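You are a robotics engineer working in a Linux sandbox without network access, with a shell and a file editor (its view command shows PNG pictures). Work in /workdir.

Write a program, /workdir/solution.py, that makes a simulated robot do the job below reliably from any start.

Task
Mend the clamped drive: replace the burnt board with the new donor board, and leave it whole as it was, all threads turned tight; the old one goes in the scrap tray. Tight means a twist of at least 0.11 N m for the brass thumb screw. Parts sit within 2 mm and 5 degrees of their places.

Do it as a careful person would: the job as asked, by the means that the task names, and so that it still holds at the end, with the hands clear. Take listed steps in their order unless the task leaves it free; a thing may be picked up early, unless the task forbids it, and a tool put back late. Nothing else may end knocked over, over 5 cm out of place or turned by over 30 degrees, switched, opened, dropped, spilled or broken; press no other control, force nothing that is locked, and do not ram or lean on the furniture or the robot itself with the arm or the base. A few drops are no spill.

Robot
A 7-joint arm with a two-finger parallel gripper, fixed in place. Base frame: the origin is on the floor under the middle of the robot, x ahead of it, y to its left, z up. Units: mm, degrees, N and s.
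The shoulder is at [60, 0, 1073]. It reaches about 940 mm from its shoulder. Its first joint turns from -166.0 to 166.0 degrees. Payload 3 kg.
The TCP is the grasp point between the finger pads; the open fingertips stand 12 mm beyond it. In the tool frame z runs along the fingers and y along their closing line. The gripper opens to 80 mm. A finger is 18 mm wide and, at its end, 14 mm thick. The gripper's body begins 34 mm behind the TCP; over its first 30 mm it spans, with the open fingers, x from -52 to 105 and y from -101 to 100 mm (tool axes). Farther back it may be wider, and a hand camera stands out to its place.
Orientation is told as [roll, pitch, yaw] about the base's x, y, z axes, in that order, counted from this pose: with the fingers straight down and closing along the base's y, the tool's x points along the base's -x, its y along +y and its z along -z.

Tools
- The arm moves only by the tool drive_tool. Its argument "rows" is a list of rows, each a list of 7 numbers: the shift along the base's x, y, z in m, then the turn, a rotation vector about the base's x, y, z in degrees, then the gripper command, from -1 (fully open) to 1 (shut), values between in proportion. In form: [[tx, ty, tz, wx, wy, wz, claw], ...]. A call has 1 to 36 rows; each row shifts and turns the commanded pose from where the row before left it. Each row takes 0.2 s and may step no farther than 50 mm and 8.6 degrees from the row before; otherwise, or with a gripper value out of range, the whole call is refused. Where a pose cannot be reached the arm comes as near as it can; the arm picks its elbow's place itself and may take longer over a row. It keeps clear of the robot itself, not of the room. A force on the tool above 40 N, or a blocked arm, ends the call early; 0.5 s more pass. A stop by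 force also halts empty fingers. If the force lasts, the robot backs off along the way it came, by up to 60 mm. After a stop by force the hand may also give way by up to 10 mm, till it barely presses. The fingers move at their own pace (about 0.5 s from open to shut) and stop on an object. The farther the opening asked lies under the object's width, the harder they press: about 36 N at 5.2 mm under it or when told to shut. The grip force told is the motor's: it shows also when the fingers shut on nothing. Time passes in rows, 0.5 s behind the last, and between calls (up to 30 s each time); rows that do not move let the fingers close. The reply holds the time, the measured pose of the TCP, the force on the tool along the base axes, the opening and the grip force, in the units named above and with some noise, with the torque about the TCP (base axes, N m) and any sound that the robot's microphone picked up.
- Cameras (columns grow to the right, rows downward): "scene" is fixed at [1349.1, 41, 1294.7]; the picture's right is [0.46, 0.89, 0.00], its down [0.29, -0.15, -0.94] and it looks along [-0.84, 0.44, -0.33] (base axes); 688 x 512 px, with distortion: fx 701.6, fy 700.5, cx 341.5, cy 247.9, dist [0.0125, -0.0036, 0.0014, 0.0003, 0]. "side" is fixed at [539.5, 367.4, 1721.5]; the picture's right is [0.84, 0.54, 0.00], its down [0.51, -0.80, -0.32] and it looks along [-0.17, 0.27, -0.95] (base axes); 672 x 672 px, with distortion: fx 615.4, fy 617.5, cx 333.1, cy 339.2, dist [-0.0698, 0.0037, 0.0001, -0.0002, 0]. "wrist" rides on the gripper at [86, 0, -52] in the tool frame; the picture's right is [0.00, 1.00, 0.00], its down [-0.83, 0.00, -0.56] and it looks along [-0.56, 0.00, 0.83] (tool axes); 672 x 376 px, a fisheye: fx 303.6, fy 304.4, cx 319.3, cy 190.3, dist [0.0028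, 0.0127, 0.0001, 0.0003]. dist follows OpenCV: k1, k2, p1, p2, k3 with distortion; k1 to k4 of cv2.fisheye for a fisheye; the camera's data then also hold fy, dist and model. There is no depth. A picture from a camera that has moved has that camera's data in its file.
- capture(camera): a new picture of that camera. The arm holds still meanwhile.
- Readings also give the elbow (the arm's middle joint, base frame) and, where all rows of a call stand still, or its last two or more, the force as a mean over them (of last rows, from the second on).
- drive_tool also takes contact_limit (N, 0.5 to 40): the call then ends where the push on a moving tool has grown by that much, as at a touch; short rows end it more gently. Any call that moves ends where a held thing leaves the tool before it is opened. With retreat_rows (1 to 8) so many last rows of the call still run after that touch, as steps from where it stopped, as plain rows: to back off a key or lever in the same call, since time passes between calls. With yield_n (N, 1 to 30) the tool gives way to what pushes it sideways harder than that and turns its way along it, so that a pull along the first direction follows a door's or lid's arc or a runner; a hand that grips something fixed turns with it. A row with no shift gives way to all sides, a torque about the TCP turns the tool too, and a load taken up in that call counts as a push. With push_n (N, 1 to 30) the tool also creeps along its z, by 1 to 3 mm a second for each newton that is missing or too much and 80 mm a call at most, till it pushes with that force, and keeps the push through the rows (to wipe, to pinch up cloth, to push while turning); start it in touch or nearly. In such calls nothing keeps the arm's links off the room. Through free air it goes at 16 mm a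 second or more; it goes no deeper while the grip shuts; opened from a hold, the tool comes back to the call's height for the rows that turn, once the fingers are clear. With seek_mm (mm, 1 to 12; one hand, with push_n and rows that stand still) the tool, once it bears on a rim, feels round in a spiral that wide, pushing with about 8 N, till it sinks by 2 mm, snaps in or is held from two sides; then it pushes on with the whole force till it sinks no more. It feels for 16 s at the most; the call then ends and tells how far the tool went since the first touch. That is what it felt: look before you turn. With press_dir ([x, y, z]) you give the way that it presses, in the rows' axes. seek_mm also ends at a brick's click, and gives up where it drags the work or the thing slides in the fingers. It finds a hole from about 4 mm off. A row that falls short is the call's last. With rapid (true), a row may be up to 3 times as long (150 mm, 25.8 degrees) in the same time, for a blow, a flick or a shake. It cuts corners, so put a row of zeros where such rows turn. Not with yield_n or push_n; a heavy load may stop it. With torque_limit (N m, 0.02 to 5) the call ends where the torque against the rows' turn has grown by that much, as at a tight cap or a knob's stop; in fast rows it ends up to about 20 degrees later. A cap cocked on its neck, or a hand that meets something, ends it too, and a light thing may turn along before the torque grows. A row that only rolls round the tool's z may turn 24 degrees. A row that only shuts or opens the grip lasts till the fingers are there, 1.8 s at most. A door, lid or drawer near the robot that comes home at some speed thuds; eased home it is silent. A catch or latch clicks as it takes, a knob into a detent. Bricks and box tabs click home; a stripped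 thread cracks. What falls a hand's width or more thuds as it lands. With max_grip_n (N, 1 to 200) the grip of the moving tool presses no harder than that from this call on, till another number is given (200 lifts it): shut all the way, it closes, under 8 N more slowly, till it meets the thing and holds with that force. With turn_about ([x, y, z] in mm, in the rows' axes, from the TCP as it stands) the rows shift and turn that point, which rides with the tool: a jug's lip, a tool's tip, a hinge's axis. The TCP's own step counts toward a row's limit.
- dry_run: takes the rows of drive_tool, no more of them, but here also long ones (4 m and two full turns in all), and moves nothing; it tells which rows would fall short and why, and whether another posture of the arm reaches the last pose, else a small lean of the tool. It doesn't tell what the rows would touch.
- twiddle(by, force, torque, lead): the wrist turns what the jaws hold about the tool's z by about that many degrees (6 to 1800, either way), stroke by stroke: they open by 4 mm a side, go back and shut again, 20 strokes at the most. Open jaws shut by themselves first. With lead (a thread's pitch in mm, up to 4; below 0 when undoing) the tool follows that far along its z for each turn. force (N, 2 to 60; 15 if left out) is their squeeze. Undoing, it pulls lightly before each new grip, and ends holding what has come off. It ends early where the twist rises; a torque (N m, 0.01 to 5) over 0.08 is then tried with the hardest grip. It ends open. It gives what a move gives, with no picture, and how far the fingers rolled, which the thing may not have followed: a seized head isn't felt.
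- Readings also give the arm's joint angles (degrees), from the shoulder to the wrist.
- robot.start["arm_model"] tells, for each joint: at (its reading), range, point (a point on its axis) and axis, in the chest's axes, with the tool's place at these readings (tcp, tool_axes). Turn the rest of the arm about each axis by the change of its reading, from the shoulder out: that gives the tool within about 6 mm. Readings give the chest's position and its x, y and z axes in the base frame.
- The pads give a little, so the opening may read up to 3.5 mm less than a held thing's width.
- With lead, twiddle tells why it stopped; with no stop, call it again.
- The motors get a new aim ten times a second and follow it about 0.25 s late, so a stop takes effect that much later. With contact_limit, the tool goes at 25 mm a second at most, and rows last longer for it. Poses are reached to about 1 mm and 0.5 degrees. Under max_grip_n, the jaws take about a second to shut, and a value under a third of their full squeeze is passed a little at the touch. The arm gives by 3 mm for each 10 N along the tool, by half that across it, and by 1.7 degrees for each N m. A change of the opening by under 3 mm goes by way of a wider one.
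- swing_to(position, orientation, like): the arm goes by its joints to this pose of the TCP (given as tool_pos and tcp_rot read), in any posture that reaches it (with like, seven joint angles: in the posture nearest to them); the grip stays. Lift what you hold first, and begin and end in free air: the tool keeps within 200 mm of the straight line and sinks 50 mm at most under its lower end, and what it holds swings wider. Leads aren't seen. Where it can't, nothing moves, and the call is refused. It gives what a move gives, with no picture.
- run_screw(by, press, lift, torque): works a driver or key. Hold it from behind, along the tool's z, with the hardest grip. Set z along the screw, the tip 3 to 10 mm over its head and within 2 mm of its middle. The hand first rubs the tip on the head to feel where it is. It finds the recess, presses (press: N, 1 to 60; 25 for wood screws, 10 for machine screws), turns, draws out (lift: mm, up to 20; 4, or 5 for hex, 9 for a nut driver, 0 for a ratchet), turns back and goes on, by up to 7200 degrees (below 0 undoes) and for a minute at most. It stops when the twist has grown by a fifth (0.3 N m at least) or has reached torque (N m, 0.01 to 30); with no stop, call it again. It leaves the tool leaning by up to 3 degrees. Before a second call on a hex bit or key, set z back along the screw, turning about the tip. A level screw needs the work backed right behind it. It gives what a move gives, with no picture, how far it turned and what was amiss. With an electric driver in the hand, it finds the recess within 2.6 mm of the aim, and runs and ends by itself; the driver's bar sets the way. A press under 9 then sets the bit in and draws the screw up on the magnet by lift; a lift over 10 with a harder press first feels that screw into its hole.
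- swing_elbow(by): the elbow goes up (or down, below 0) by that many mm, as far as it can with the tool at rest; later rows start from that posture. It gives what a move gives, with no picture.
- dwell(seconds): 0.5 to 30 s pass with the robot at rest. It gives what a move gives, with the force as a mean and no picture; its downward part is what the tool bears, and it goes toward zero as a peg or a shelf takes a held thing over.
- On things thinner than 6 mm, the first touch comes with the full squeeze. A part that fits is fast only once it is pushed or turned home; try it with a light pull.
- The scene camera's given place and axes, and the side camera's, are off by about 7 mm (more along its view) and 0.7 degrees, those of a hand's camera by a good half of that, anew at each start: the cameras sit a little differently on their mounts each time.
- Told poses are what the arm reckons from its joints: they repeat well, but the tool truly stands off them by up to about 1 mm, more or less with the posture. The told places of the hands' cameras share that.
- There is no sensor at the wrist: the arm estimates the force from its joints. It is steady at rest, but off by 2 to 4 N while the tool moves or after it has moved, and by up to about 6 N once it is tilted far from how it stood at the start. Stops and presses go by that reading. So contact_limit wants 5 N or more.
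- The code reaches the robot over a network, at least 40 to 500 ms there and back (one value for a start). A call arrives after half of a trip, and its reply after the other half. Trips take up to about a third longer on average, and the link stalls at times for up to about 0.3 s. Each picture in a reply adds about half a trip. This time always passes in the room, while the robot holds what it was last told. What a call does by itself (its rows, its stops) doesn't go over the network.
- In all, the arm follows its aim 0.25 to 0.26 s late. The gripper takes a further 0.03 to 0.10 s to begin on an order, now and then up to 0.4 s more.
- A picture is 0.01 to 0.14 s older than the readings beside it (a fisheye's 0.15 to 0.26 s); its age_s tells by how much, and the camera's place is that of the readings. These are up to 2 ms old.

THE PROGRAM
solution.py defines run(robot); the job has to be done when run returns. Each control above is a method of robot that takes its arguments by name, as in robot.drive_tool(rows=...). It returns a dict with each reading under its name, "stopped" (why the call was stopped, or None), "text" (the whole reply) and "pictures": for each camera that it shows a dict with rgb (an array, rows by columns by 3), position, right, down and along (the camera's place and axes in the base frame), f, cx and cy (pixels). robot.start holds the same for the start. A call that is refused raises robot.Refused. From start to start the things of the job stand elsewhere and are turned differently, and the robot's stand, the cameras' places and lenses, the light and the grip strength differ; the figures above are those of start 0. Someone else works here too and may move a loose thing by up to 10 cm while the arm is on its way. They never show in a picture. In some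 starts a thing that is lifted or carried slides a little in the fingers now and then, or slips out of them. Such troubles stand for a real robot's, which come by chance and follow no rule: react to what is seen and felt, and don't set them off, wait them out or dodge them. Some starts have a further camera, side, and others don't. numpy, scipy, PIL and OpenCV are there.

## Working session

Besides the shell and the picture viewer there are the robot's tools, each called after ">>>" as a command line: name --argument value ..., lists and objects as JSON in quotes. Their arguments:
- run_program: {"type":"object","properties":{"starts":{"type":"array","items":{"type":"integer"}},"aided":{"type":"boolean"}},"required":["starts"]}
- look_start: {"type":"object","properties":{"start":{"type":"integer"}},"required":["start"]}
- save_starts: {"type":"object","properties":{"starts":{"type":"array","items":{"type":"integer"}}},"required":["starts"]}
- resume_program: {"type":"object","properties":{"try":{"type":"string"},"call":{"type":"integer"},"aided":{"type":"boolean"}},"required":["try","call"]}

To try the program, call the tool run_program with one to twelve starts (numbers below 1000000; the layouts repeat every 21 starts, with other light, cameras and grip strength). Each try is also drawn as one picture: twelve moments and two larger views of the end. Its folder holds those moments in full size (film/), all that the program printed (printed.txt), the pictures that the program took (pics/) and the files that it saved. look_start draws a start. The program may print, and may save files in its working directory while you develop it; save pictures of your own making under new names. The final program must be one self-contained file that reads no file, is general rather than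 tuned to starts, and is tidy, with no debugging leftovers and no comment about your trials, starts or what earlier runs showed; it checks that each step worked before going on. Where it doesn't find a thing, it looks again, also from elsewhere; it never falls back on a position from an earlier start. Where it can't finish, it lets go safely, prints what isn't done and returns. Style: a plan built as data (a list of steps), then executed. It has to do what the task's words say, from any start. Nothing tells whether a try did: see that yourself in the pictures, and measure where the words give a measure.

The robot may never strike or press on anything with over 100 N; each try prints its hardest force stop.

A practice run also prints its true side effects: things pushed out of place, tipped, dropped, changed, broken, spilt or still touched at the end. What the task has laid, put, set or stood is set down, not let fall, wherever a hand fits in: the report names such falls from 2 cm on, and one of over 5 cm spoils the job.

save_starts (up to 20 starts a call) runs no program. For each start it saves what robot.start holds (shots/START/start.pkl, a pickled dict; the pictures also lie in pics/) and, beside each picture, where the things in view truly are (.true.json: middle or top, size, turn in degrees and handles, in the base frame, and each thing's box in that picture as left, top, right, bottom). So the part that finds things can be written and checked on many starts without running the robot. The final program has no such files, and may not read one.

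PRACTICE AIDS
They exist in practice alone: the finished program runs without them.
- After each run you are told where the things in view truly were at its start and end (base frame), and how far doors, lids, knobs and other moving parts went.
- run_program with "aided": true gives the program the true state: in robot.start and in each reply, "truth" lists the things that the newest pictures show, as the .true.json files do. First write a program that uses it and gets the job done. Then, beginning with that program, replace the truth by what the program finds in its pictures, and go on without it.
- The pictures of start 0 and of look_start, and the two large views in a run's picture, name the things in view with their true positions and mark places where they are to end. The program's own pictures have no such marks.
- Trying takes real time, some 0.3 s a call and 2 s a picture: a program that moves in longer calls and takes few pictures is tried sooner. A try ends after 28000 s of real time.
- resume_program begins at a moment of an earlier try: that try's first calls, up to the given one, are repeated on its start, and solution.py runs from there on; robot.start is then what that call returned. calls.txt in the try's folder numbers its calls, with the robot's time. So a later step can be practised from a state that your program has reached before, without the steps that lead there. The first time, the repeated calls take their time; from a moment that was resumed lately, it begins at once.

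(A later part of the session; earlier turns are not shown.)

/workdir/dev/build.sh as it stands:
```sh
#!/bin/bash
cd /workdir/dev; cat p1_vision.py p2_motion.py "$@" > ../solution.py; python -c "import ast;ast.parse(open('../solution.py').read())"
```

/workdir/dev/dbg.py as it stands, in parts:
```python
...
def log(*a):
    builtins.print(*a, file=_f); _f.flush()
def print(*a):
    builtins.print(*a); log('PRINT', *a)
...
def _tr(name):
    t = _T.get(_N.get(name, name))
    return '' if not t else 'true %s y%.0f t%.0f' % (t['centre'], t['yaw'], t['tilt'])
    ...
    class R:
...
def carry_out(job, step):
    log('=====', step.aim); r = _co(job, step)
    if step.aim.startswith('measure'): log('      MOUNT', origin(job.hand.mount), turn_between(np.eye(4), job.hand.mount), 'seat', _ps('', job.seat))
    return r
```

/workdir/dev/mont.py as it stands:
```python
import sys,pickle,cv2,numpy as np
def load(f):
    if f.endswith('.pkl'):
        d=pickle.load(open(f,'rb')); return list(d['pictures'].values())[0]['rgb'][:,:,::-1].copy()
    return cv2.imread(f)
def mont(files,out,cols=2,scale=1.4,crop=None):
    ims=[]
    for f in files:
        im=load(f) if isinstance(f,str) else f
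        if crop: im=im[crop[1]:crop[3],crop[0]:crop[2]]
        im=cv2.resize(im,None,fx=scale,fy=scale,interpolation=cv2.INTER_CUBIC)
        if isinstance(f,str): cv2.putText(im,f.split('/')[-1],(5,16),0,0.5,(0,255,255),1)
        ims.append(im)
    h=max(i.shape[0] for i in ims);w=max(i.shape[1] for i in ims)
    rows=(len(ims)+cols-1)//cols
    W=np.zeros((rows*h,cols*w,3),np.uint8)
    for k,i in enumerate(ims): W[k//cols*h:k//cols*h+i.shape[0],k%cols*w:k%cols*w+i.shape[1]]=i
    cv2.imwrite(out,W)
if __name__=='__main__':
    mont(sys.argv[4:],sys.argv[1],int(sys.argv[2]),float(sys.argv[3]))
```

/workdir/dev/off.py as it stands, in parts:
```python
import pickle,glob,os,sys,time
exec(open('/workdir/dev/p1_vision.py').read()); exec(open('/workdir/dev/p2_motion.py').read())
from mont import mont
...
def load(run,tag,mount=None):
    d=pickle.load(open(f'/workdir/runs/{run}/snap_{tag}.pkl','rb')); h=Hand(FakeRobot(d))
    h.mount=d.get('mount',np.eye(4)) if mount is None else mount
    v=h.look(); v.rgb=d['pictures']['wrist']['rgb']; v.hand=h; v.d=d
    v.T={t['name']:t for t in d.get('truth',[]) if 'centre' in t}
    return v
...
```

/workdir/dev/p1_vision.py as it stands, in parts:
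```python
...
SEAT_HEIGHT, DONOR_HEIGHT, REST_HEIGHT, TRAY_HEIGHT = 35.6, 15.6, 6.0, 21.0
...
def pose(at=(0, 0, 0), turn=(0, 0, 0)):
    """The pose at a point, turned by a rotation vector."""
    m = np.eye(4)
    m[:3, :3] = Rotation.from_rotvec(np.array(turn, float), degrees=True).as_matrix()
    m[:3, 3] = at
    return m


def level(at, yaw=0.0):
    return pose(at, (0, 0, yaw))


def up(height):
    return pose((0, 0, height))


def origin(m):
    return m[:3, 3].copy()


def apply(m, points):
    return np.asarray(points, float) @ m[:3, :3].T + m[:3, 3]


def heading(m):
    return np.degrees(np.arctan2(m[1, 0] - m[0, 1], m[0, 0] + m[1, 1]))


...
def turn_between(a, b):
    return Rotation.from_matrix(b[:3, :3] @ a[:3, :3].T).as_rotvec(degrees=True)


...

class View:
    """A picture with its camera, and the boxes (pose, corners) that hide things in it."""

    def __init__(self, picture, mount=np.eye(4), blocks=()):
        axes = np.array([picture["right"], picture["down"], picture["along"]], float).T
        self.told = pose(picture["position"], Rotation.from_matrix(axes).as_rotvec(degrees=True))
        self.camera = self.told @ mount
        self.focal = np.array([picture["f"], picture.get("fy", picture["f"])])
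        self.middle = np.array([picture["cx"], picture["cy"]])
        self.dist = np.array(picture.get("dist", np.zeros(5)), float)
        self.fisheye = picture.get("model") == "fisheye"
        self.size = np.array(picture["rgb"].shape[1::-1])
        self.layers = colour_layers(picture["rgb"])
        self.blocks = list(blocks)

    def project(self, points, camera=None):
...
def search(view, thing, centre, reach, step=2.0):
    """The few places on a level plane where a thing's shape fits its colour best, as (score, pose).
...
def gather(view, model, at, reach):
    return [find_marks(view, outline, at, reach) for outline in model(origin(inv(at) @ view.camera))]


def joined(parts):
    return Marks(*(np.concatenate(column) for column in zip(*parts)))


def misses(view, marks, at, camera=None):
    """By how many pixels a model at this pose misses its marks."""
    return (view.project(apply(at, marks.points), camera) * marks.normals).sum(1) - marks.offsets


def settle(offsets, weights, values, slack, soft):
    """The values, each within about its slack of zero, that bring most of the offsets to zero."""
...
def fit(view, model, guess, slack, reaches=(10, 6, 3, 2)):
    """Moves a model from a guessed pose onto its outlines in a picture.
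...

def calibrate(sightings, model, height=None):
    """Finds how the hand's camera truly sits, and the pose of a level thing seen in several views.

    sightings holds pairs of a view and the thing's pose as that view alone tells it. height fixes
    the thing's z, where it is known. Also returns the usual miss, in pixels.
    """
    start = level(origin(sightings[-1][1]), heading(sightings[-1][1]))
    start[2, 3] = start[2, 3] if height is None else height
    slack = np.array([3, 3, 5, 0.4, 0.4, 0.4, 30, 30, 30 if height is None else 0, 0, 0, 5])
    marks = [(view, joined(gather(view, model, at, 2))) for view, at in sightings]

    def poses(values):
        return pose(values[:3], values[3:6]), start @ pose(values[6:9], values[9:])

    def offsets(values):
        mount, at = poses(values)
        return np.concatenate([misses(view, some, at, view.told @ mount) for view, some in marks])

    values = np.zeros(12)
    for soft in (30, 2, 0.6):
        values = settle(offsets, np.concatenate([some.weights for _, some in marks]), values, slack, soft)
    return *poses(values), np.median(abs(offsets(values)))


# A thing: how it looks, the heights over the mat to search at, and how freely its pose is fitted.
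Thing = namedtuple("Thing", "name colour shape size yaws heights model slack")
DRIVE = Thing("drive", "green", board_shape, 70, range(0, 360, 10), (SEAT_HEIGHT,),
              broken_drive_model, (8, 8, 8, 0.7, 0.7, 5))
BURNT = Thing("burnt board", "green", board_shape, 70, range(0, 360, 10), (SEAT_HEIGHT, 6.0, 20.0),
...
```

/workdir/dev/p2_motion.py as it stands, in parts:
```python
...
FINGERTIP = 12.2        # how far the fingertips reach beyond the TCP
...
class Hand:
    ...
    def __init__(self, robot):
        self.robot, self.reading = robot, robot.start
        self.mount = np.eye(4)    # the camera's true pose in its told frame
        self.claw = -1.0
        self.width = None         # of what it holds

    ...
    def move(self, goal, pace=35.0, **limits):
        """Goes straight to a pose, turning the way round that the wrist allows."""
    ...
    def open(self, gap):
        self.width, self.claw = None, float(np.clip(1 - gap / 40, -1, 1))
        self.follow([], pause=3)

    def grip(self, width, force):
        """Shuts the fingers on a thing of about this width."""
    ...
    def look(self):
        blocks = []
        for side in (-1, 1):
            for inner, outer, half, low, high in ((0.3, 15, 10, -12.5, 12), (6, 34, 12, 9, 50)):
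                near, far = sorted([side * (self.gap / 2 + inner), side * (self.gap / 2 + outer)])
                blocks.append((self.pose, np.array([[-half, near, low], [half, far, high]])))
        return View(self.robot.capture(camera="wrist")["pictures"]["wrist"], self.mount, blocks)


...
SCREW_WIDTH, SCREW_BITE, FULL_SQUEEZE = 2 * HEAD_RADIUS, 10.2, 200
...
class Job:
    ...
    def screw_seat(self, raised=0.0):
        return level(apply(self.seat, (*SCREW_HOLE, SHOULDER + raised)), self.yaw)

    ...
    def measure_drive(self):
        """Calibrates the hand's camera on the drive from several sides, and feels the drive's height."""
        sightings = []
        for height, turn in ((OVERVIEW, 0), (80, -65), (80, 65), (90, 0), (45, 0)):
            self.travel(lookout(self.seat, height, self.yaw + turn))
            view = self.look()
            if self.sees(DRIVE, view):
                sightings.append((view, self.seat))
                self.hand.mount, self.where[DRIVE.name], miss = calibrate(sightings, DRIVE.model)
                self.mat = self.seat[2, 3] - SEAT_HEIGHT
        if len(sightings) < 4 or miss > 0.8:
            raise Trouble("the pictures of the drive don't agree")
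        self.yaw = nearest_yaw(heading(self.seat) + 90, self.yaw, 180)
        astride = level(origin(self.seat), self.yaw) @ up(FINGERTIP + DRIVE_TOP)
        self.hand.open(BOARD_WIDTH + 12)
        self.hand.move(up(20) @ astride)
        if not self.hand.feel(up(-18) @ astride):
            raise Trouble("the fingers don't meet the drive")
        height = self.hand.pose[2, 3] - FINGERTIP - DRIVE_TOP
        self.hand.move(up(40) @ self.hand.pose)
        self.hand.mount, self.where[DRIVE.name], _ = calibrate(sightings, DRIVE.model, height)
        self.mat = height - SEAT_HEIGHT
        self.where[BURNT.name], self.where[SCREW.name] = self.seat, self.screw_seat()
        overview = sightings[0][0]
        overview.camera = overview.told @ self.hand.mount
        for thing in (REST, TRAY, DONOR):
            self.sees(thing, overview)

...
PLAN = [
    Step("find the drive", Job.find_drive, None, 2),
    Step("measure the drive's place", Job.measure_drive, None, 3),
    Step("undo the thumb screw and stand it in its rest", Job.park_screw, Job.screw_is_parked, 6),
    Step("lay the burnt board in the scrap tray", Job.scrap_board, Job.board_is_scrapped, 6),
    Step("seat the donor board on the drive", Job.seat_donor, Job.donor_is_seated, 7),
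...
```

View /workdir/pics/m.png

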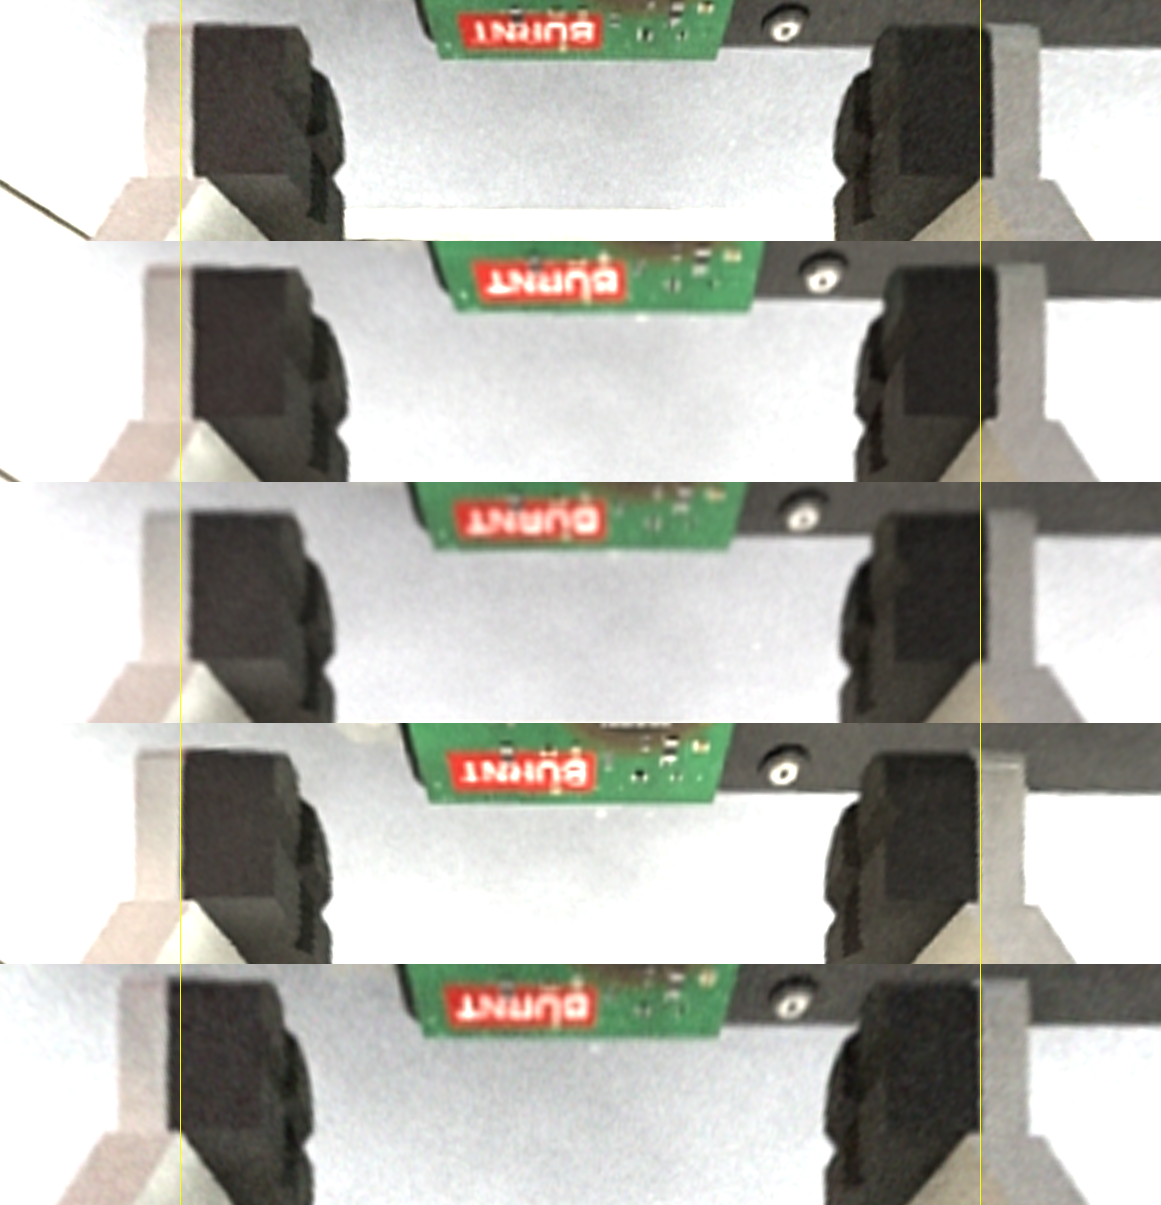

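```bash
cd /workdir/dev; cat > t18.py <<'E'
exec(open('off.py').read())
import re
for st in (2,13):
    run=f'014_start{st}'; L=open(f'/workdir/runs/{run}/log.txt').read()
    V=[(int(a),int(b),int(c)) for a,b,c in re.findall(r'VIEW (\d+) (\S+) (\S+)',L)]
    for n,h,t in V:
        v=load(run,'%03d'%n); R=inv(v.hand.pose)@v.told
        print(st,h,t,origin(R),Rotation.from_matrix(R[:3,:3]).as_euler('xyz',degrees=True),v.d['tool_pos'],v.d['tcp_rot'])
E
python t18.py; grep -B3 GRIP /workdir/runs/014_start2/log.txt | cut -c1-150 | head -40
```

```text
2 45 -110 [-87.12  -0.09  52.8 ] [145.82   0.03  90.01] [493.9, 586.0, 833.0] [0.1, 0.2, -20.1]
2 45 -55 [-87.09   0.97  52.75] [145.8   -0.02  89.97] [494.4, 585.5, 832.8] [-0.2, 0.1, 34.8]
2 45 0 [-85.89   1.1   52.75] [145.83  -0.02  89.92] [494.2, 585.6, 832.5] [0.0, 0.1, 90.0]
2 45 55 [-85.21   0.19  52.75] [145.78  -0.05  89.87] [494.7, 584.7, 833.3] [-0.2, -0.1, 144.7]
2 45 110 [-85.6   -0.74  52.46] [145.72   0.04  89.92] [493.6, 586.1, 831.8] [0.3, 0.1, -160.0]
2 45 160 [-86.47  -0.63  52.8 ] [145.75   0.03  89.92] [494.2, 585.2, 832.8] [0.1, 0.0, -110.0]
2 45 55 [-85.56   0.05  52.7 ] [145.72   0.02  90.09] [494.0, 585.4, 833.0] [-0.1, -0.4, 145.0]
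2 45 -55 [-86.67   0.9   52.7 ] [145.85   0.03  90.02] [494.0, 585.1, 833.0] [-0.2, 0.0, 34.9]
2 90 -110 [-87.3   -0.01  52.8 ] [145.8    0.04  90.09] [492.8, 585.8, 877.6] [0.1, 0.2, -20.0]
2 90 0 [-85.8   1.   52.6] [145.78  -0.06  89.96] [494.1, 584.5, 878.0] [0.0, 0.0, 89.8]
2 90 110 [-85.87  -0.86  52.55] [145.72   0.02  89.92] [495.3, 585.5, 877.7] [-0.2, -0.1, -160.1]
13 45 -110 [-85.52  -0.06  52.65] [145.83   0.06  90.06] [395.7, 684.5, 832.8] [0.1, -0.1, -20.4]
13 45 -55 [-86.17  -0.74  52.5 ] [145.86  -0.02  89.98] [396.1, 684.5, 833.0] [0.0, 0.2, 34.9]
13 45 0 [-86.99  -0.46  52.45] [145.81  -0.05  90.04] [396.0, 684.2, 833.3] [0.0, 0.1, 89.7]
13 45 55 [-87.42   0.28  52.55] [145.75  -0.04  89.92] [395.3, 684.6, 831.7] [0.1, -0.1, 144.8]
13 45 110 [-86.87   0.86  52.3 ] [145.76   0.04  89.94] [396.5, 683.6, 832.9] [0.0, 0.2, -160.1]
13 45 160 [-85.96   0.99  52.36] [145.72   0.11  89.98] [395.4, 684.6, 833.2] [-0.3, 0.1, -110.1]
13 45 55 [-87.02  -0.14  52.6 ] [145.78  -0.06  90.08] [396.1, 684.6, 832.3] [0.1, -0.2, 144.7]
13 45 -55 [-85.93  -0.98  52.5 ] [145.84  -0.01  90.03] [395.6, 684.5, 833.2] [0.2, 0.0, 34.8]
13 90 -110 [-85.62  -0.31  52.7 ] [145.77   0.07  90.04] [394.7, 684.2, 877.2] [-0.1, -0.2, -20.4]
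13 90 0 [-86.98  -0.69  52.59] [145.86  -0.06  89.96] [395.9, 683.3, 877.8] [-0.2, 0.2, 89.8]
13 90 110 [-86.97   0.88  52.54] [145.75   0.01  89.92] [397.3, 684.2, 878.0] [0.3, 0.1, -160.1]
 68 drive move<travel<travel<explore t127 [496.7, 585.0, 832.0] [0.2, 0.0, 180.0] g 34.0 F [0.0, -0.3, 2.0] Mz 0.09  
 69 drive move<travel<travel<explore t128 [496.2, 585.4, 809.1] [0.2, 0.0, -179.9] g 34.0 F [-1.2, 0.1, 1.4] Mz -0.03  
 70 drive grip<explore t131 [496.1, 583.0, 808.6] [0.4, -0.1, -180.0] g 16.7 F [-4.1, -8.5, 3.8] Mz 0.0  
GRIP 90 -1.5 [496.1 583.  808.6] [-4.1, -8.5, 3.8]
 71 drive open<explore t133 [496.1, 582.9, 808.7] [0.3, 0.0, -179.9] g 29.9 F [-1.3, 0.4, 0.6] Mz -0.01  
 72 drive move<travel<explore t134 [496.2, 584.3, 809.2] [-0.2, 0.2, -179.9] g 29.9 F [-0.3, 0.4, 1.2] Mz -0.01  
 73 drive grip<explore t136 [496.1, 582.9, 809.0] [0.0, 0.2, -179.9] g 16.7 F [-2.7, -4.2, 2.3] Mz 0.07  
GRIP 90 1.5 [496.1 582.9 809. ] [-2.7, -4.2, 2.3]
--
 76 drive move<travel<travel<explore t143 [498.2, 583.1, 832.7] [-0.2, -0.3, 89.5] g 29.9 F [-0.4, -0.7, 1.6] Mz 0.0  
 77 drive move<travel<travel<explore t144 [497.9, 583.3, 809.0] [0.0, 0.2, 90.1] g 29.9 F [-0.5, -0.9, 1.5] Mz -0.05  
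 78 drive grip<explore t146 [497.4, 583.2, 809.3] [0.1, 0.2, 90.1] g 16.6 F [-2.5, -1.9, 1.0] Mz -0.1  
GRIP 0 -1.5 [497.4 583.2 809.3] [-2.5, -1.9, 1.0]
 79 drive open<explore t148 [498.2, 583.0, 808.7] [0.1, 0.2, 90.1] g 29.5 F [-0.6, -0.1, 0.1] Mz -0.22  
 80 drive move<travel<explore t149 [494.8, 583.5, 809.3] [-0.1, -0.2, 90.1] g 29.5 F [-0.3, -0.4, 2.2] Mz -0.2  
 81 drive grip<explore t151 [497.2, 583.4, 809.2] [-0.2, -0.3, 90.0] g 16.7 F [6.7, 1.6, 1.5] Mz -0.03  
GRIP 0 1.5 [497.2 583.4 809.2] [6.7, 1.6, 1.5]
--
 84 drive move<travel<travel<explore t158 [495.7, 581.6, 832.2] [0.3, -0.1, 0.1] g 29.7 F [-1.4, -0.2, -1.0] Mz 0.04  
 85 drive move<travel<travel<explore t159 [496.1, 581.8, 809.2] [-0.2, 0.2, -0.3] g 29.7 F [-0.9, 0.0, 1.6] Mz -0.08  
 86 drive grip<explore t161 [496.2, 582.9, 809.1] [0.0, 0.2, -0.2] g 16.7 F [1.4, 2.8, 0.5] Mz -0.01  
GRIP -90 -1.5 [496.2 582.9 809.1] [1.4, 2.8, 0.5]
 87 drive open<explore t163 [495.8, 581.8, 809.0] [0.0, 0.2, -0.2] g 29.9 F [0.1, -0.6, 1.1] Mz -0.12  
 88 drive move<travel<explore t164 [496.7, 585.3, 808.7] [0.0, 0.2, -0.2] g 29.9 F [-0.2, -2.0, 0.3] Mz -0.04  
 89 drive grip<explore t166 [497.1, 583.1, 808.8] [-0.5, -0.2, -0.3] g 16.7 F [-2.2, -6.5, 1.5] Mz -0.09  
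GRIP -90 1.5 [497.1 583.1 808.8] [-2.2, -6.5, 1.5]
```

```bash
cd /workdir/dev; python - <<'E'
import pickle,glob
d=pickle.load(open('/workdir/runs/014_start2/snap_050.pkl','rb')) if glob.glob('/workdir/runs/014_start2/snap_050.pkl') else pickle.load(open(sorted(glob.glob('/workdir/runs/014_start2/snap_*.pkl'))[-3],'rb'))
print({k:v for k,v in d.items() if k not in('pictures','truth','mount')})
print(d['pictures']['wrist']['right'].tolist(), d['pictures']['wrist']['position'].tolist())
S=pickle.load(open('/workdir/shots/3/start.pkl','rb')); print(S.keys(), S['pictures'].keys())
E
head -20 /workdir/runs/014_start2/calls.txt; grep -A2 " 57 \| 58 \| 59 " /workdir/runs/014_start2/log.txt | cut -c1-140 | head
```

```text
{'stopped': None, 'text': 'taken', 'clock': 95.4, 'tool_pos': [494.2, 585.6, 832.5], 'tcp_rot': [0.0, 0.1, 90.0], 'force': [-0.1, 0.1, 0.5], 'moment': [-0.01, 0.0, -0.07], 'finger_gap': 61.9, 'grasp_force': 0.0, 'joint angles': [42.5, 49.8, 14.4, 80.3, -14.2, 51.7, -29.2], 'elbow': [262.0, 213.0, 1216.1], "joints allow a turn about the tool's z of": [170.0, -200.0], 'chest position': [0.0, 0.0, 1073.0], 'chest axes': [[1.0, 0.0, 0.0], [0.0, 1.0, 0.0], [0.0, 0.0, 1.0]], 'taken': ''}
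[-1.0, 0.0013, 0.0004] [493.1, 499.8, 885.4]
dict_keys(['stopped', 'text', 'clock', 'tool_pos', 'tcp_rot', 'force', 'moment', 'finger_gap', 'grasp_force', 'joint angles', 'elbow', 'chest position', 'chest axes', 'pictures', 'arm_model']) dict_keys(['scene', 'wrist', 'side'])
1 1.8 s drive_tool
2 5.5 s drive_tool
3 5.8 s capture
4 7.8 s drive_tool
5 8.1 s capture
6 9.9 s drive_tool
7 10.2 s capture
8 14.3 s drive_tool
9 14.6 s capture
10 16.1 s drive_tool
11 18.4 s drive_tool
12 18.7 s capture
13 24.1 s drive_tool
14 24.4 s capture
15 29.8 s drive_tool
16 30.1 s capture
17 34.5 s drive_tool
18 34.8 s capture
19 36.3 s drive_tool
20 38.8 s drive_tool
 57 drive move<travel<travel<explore t108 [494.0, 585.4, 833.0] [-0.1, -0.4, 145.0] g 61.9 F [-0.1, 0.8, 1.4] Mz -0.04  
 58 LOOK look<explore
VIEW 58 45 55
 59 drive move<travel<travel<explore t112 [494.0, 585.1, 833.0] [-0.2, 0.0, 34.9] g 61.9 F [0.0, 0.5, 1.1] Mz -0.15  
 60 LOOK look<explore
VIEW 60 45 -55
```

```bash
cd /workdir/dev; python - <<'E'
s=open('p1_vision.py').read()
s=s.replace('''class View:
    """A picture with its camera, and the boxes (pose, corners) that hide things in it."""

    def __init__(self, picture, mount=np.eye(4), blocks=()):
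        axes = np.array([picture["right"], picture["down"], picture["along"]], float).T
        self.told = pose(picture["position"], Rotation.from_matrix(axes).as_rotvec(degrees=True))
        self.camera = self.told @ mount
''','''def told_camera(picture):
    axes = np.array([picture["right"], picture["down"], picture["along"]], float).T
    return pose(picture["position"], Rotation.from_matrix(axes).as_rotvec(degrees=True))


class View:
    """A picture with its camera's pose, and the boxes (pose, corners) that hide things in it."""

    def __init__(self, picture, camera=None, blocks=()):
        self.camera = told_camera(picture) if camera is None else camera
''')
a=s.index('def calibrate'); b=s.index('# A thing: how it looks')
s=s[:a]+'''def calibrate(sightings, model, mount, height=None):
    """Finds how the camera truly sits on the hand, and the pose of a level thing seen in several views.

    A sighting is the hand's pose, its view, and the thing's pose as that view alone tells it. height
    fixes the thing's z, where it is known. Also returns the usual miss, in pixels.
    """
    start = level(origin(sightings[-1][2]), heading(sightings[-1][2]))
    start[2, 3] = start[2, 3] if height is None else height
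    slack = np.array([3, 3, 5, 0.4, 0.4, 0.4, 30, 30, 30 if height is None else 0, 0, 0, 5])
    marks = [(hand, view, joined(gather(view, model, at, 2))) for hand, view, at in sightings]

    def poses(values):
        return mount @ pose(values[:3], values[3:6]), start @ pose(values[6:9], values[9:])

    def offsets(values):
        camera, at = poses(values)
        return np.concatenate([misses(view, some, at, hand @ camera) for hand, view, some in marks])

    values = np.zeros(12)
    for soft in (30, 2, 0.6):
        values = settle(offsets, np.concatenate([some.weights for *_, some in marks]), values, slack, soft)
    return *poses(values), np.median(abs(offsets(values)))


'''+s[b:]
s=s.replace('''range(0, 360, 10), (SEAT_HEIGHT,),
              broken''','''range(0, 360, 10), SEAT_HEIGHT + np.array([0, 25, -25, 55, -55]),
              broken''')
open('p1_vision.py','w').write(s)
s=open('p2_motion.py').read()
s=s.replace('''        self.mount = np.eye(4)    # the camera's true pose in its told frame
''','''        self.mount = inv(self.pose) @ told_camera(robot.start["pictures"]["wrist"])    # the camera's pose on it
''')
s=s.replace('''["pictures"]["wrist"], self.mount, blocks)''','''["pictures"]["wrist"], self.pose @ self.mount, blocks)''')
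s=s.replace('''                sightings.append((view, self.seat))
                self.hand.mount, self.where[DRIVE.name], miss = calibrate(sightings, DRIVE.model)''','''                sightings.append((self.hand.pose, view, self.seat))
                self.hand.mount, self.where[DRIVE.name], miss = calibrate(sightings, DRIVE.model, mount)''')
s=s.replace('''        sightings = []
''','''        sightings, mount, miss = [], self.hand.mount, np.inf
''')
s=s.replace("calibrate(sightings, DRIVE.model, height)","calibrate(sightings, DRIVE.model, mount, height)")
s=s.replace('''        overview = sightings[0][0]
        overview.camera = overview.told @ self.hand.mount
''','''        lookout_pose, overview, _ = sightings[0]
        overview.camera = lookout_pose @ self.hand.mount
''')
open('p2_motion.py','w').write(s)
s=open('off.py').read()
s=s.replace("""    h.mount=d.get('mount',np.eye(4)) if mount is None else mount
""","""    m=d.get('mount',np.eye(4)) if mount is None else mount
    h.mount=m if norm(origin(m))>50 else h.mount@m
""")
open('off.py','w').write(s)
s=open('dbg.py').read()
s=s.replace("turn_between(np.eye(4), job.hand.mount)","Rotation.from_matrix(job.hand.mount[:3, :3]).as_euler('xyz', degrees=True)")
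open('dbg.py','w').write(s)
E
cat > t16.py <<'E'
exec(open('off.py').read())
import re
GR={2:(497.3,583.0),3:(446.7,682.8),10:(445.8,633.3),13:(396.8,682.7),6:(446.9,633.4)}
for st in (2,3,6,10,13):
    run=f'014_start{st}'; L=open(f'/workdir/runs/{run}/log.txt').read()
    seat=np.array(re.search(r'SEAT \[(.*?)\] (\S+)',L).group(1).split(),float)
    V=[(int(a),int(b),int(c)) for a,b,c in re.findall(r'VIEW (\d+) (\S+) (\S+)',L)]
    M=[int(a) for a in re.findall(r'(\d+) LOOK look<measure_drive',L)]
    V=[(m,h,t) for m,(h,t) in zip(M,((240,0),(80,-65),(80,65),(90,0),(45,0)))]+V
    S=[]; m1=load(run,'%03d'%V[-1][0]).hand.mount; m0=load(run,'%03d'%V[0][0],np.eye(4)).hand.mount
    for n,h,t in V:
        v=load(run,'%03d'%n,m1); f=fit(v,DRIVE.model,level(seat),(3,3,3,0.7,0.7,2)); S.append((v.hand.pose,v,f.pose))
    def cal(idx,name):
        m,at,miss=calibrate([S[i] for i in idx],DRIVE.model,m0,seat[2]); sc=apply(at,(2,-2,0))
        print(st,name,'mount',origin(m),'grip-vision',np.array(GR[st])-sc[:2],'miss %.2f'%miss); return m,at
    cal(range(5),'orig ')
    cal([0,5,7,9,14],'+-110')
    cal([0,13,15,7],'4 view')
    m,at=cal(range(len(S)),'all  ')
    R=[]
    for (n,h,t),(H,v,p) in zip(V,S):
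        v.camera=H@m; f=fit(v,DRIVE.model,at,(2,2,0,0,0,0.5),(3,2)); R.append(origin(f.pose)[:2]-origin(at)[:2])
    print('   rms',np.sqrt((np.array(R)**2).mean(0)))
E
python t16.py
```

```text
2 orig  mount [-77.43  -1.95  41.85] grip-vision [-0.32 -0.  ] miss 0.21
2 +-110 mount [-77.33  -2.    41.99] grip-vision [-0.1  -0.17] miss 0.27
2 4 view mount [-77.48  -1.93  42.1 ] grip-vision [ 0.07 -0.08] miss 0.28
2 all   mount [-77.36  -2.05  41.99] grip-vision [-0.06 -0.13] miss 0.30
   rms [0.17 0.13]
3 orig  mount [-86.83   3.96  52.97] grip-vision [ 0.12 -0.1 ] miss 0.27
3 +-110 mount [-87.07   3.79  53.  ] grip-vision [ 0.14 -0.14] miss 0.26
3 4 view mount [-86.96   3.87  52.85] grip-vision [ 0.28 -0.19] miss 0.22
3 all   mount [-86.95   3.92  52.97] grip-vision [ 0.17 -0.17] miss 0.30
   rms [0.14 0.16]
6 orig  mount [-89.12  -0.5   52.66] grip-vision [ 0.13 -0.  ] miss 0.27
6 +-110 mount [-89.25  -0.62  52.8 ] grip-vision [-0.03 -0.07] miss 0.30
6 4 view mount [-89.28  -0.37  52.37] grip-vision [-0.1   0.06] miss 0.26
6 all   mount [-89.28  -0.63  52.7 ] grip-vision [ 0.01 -0.02] miss 0.35
   rms [0.18 0.19]
10 orig  mount [-81.53  -0.71  50.07] grip-vision [ 0.15 -0.15] miss 0.18
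10 +-110 mount [-81.66  -0.94  50.19] grip-vision [ 0.04 -0.18] miss 0.26
10 4 view mount [-81.67  -0.94  50.15] grip-vision [ 0.08 -0.06] miss 0.22
10 all   mount [-81.63  -0.7   50.27] grip-vision [ 0.09 -0.1 ] miss 0.26
   rms [0.11 0.12]
13 orig  mount [-87.28  -2.76  54.85] grip-vision [-0.12  0.12] miss 0.24
13 +-110 mount [-87.2   -2.93  55.23] grip-vision [ 0.03 -0.06] miss 0.28
13 4 view mount [-87.37  -2.85  55.17] grip-vision [0.  0.1] miss 0.23
13 all   mount [-87.1   -2.89  55.23] grip-vision [-0.06 -0.02] miss 0.33
   rms [0.19 0.18]
```

```bash
cd /workdir/dev; cat > e9.py <<'E'


def _tight(self):
    grasp = self.screw_seat(FINGERTIP - SCREW_BITE) @ level((0, 0, 0), 50)
    self.hand.move(up(15) @ grasp)
    self.hand.move(grasp, pace=4)
    def meas(tag):
        a = [self.robot.dwell(seconds=0.5)['moment'][2] for _ in range(16)]
        b = [self.robot.dwell(seconds=4)['moment'][2] for _ in range(3)]
        log('TWIST', tag, '%.3f sd %.3f' % (np.mean(a), np.std(a)), b)
    self.hand.grip(SCREW_WIDTH, FULL_SQUEEZE)
    log('GRIPF', self.hand.reading['grasp_force'])
    meas('gripped')
    for _ in range(3):
        r = self.hand.move(self.hand.pose @ level((0, 0, 0), -30), pace=1, torque_limit=0.13)
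        log('LIMIT', r, self.hand.reading['stopped'])
    self.hand.move(level(origin(self.hand.pose), heading(grasp) - 100), pace=2)
    meas('swept')
    self.hand.open(SCREW_WIDTH + 16)
    meas('open')
    log('SCREW', _tr('thumb screw'))
PLAN[-1] = PLAN[-1]._replace(action=_tight)
E
./build.sh dbg.py e9.py
```

```text
(no output)
```

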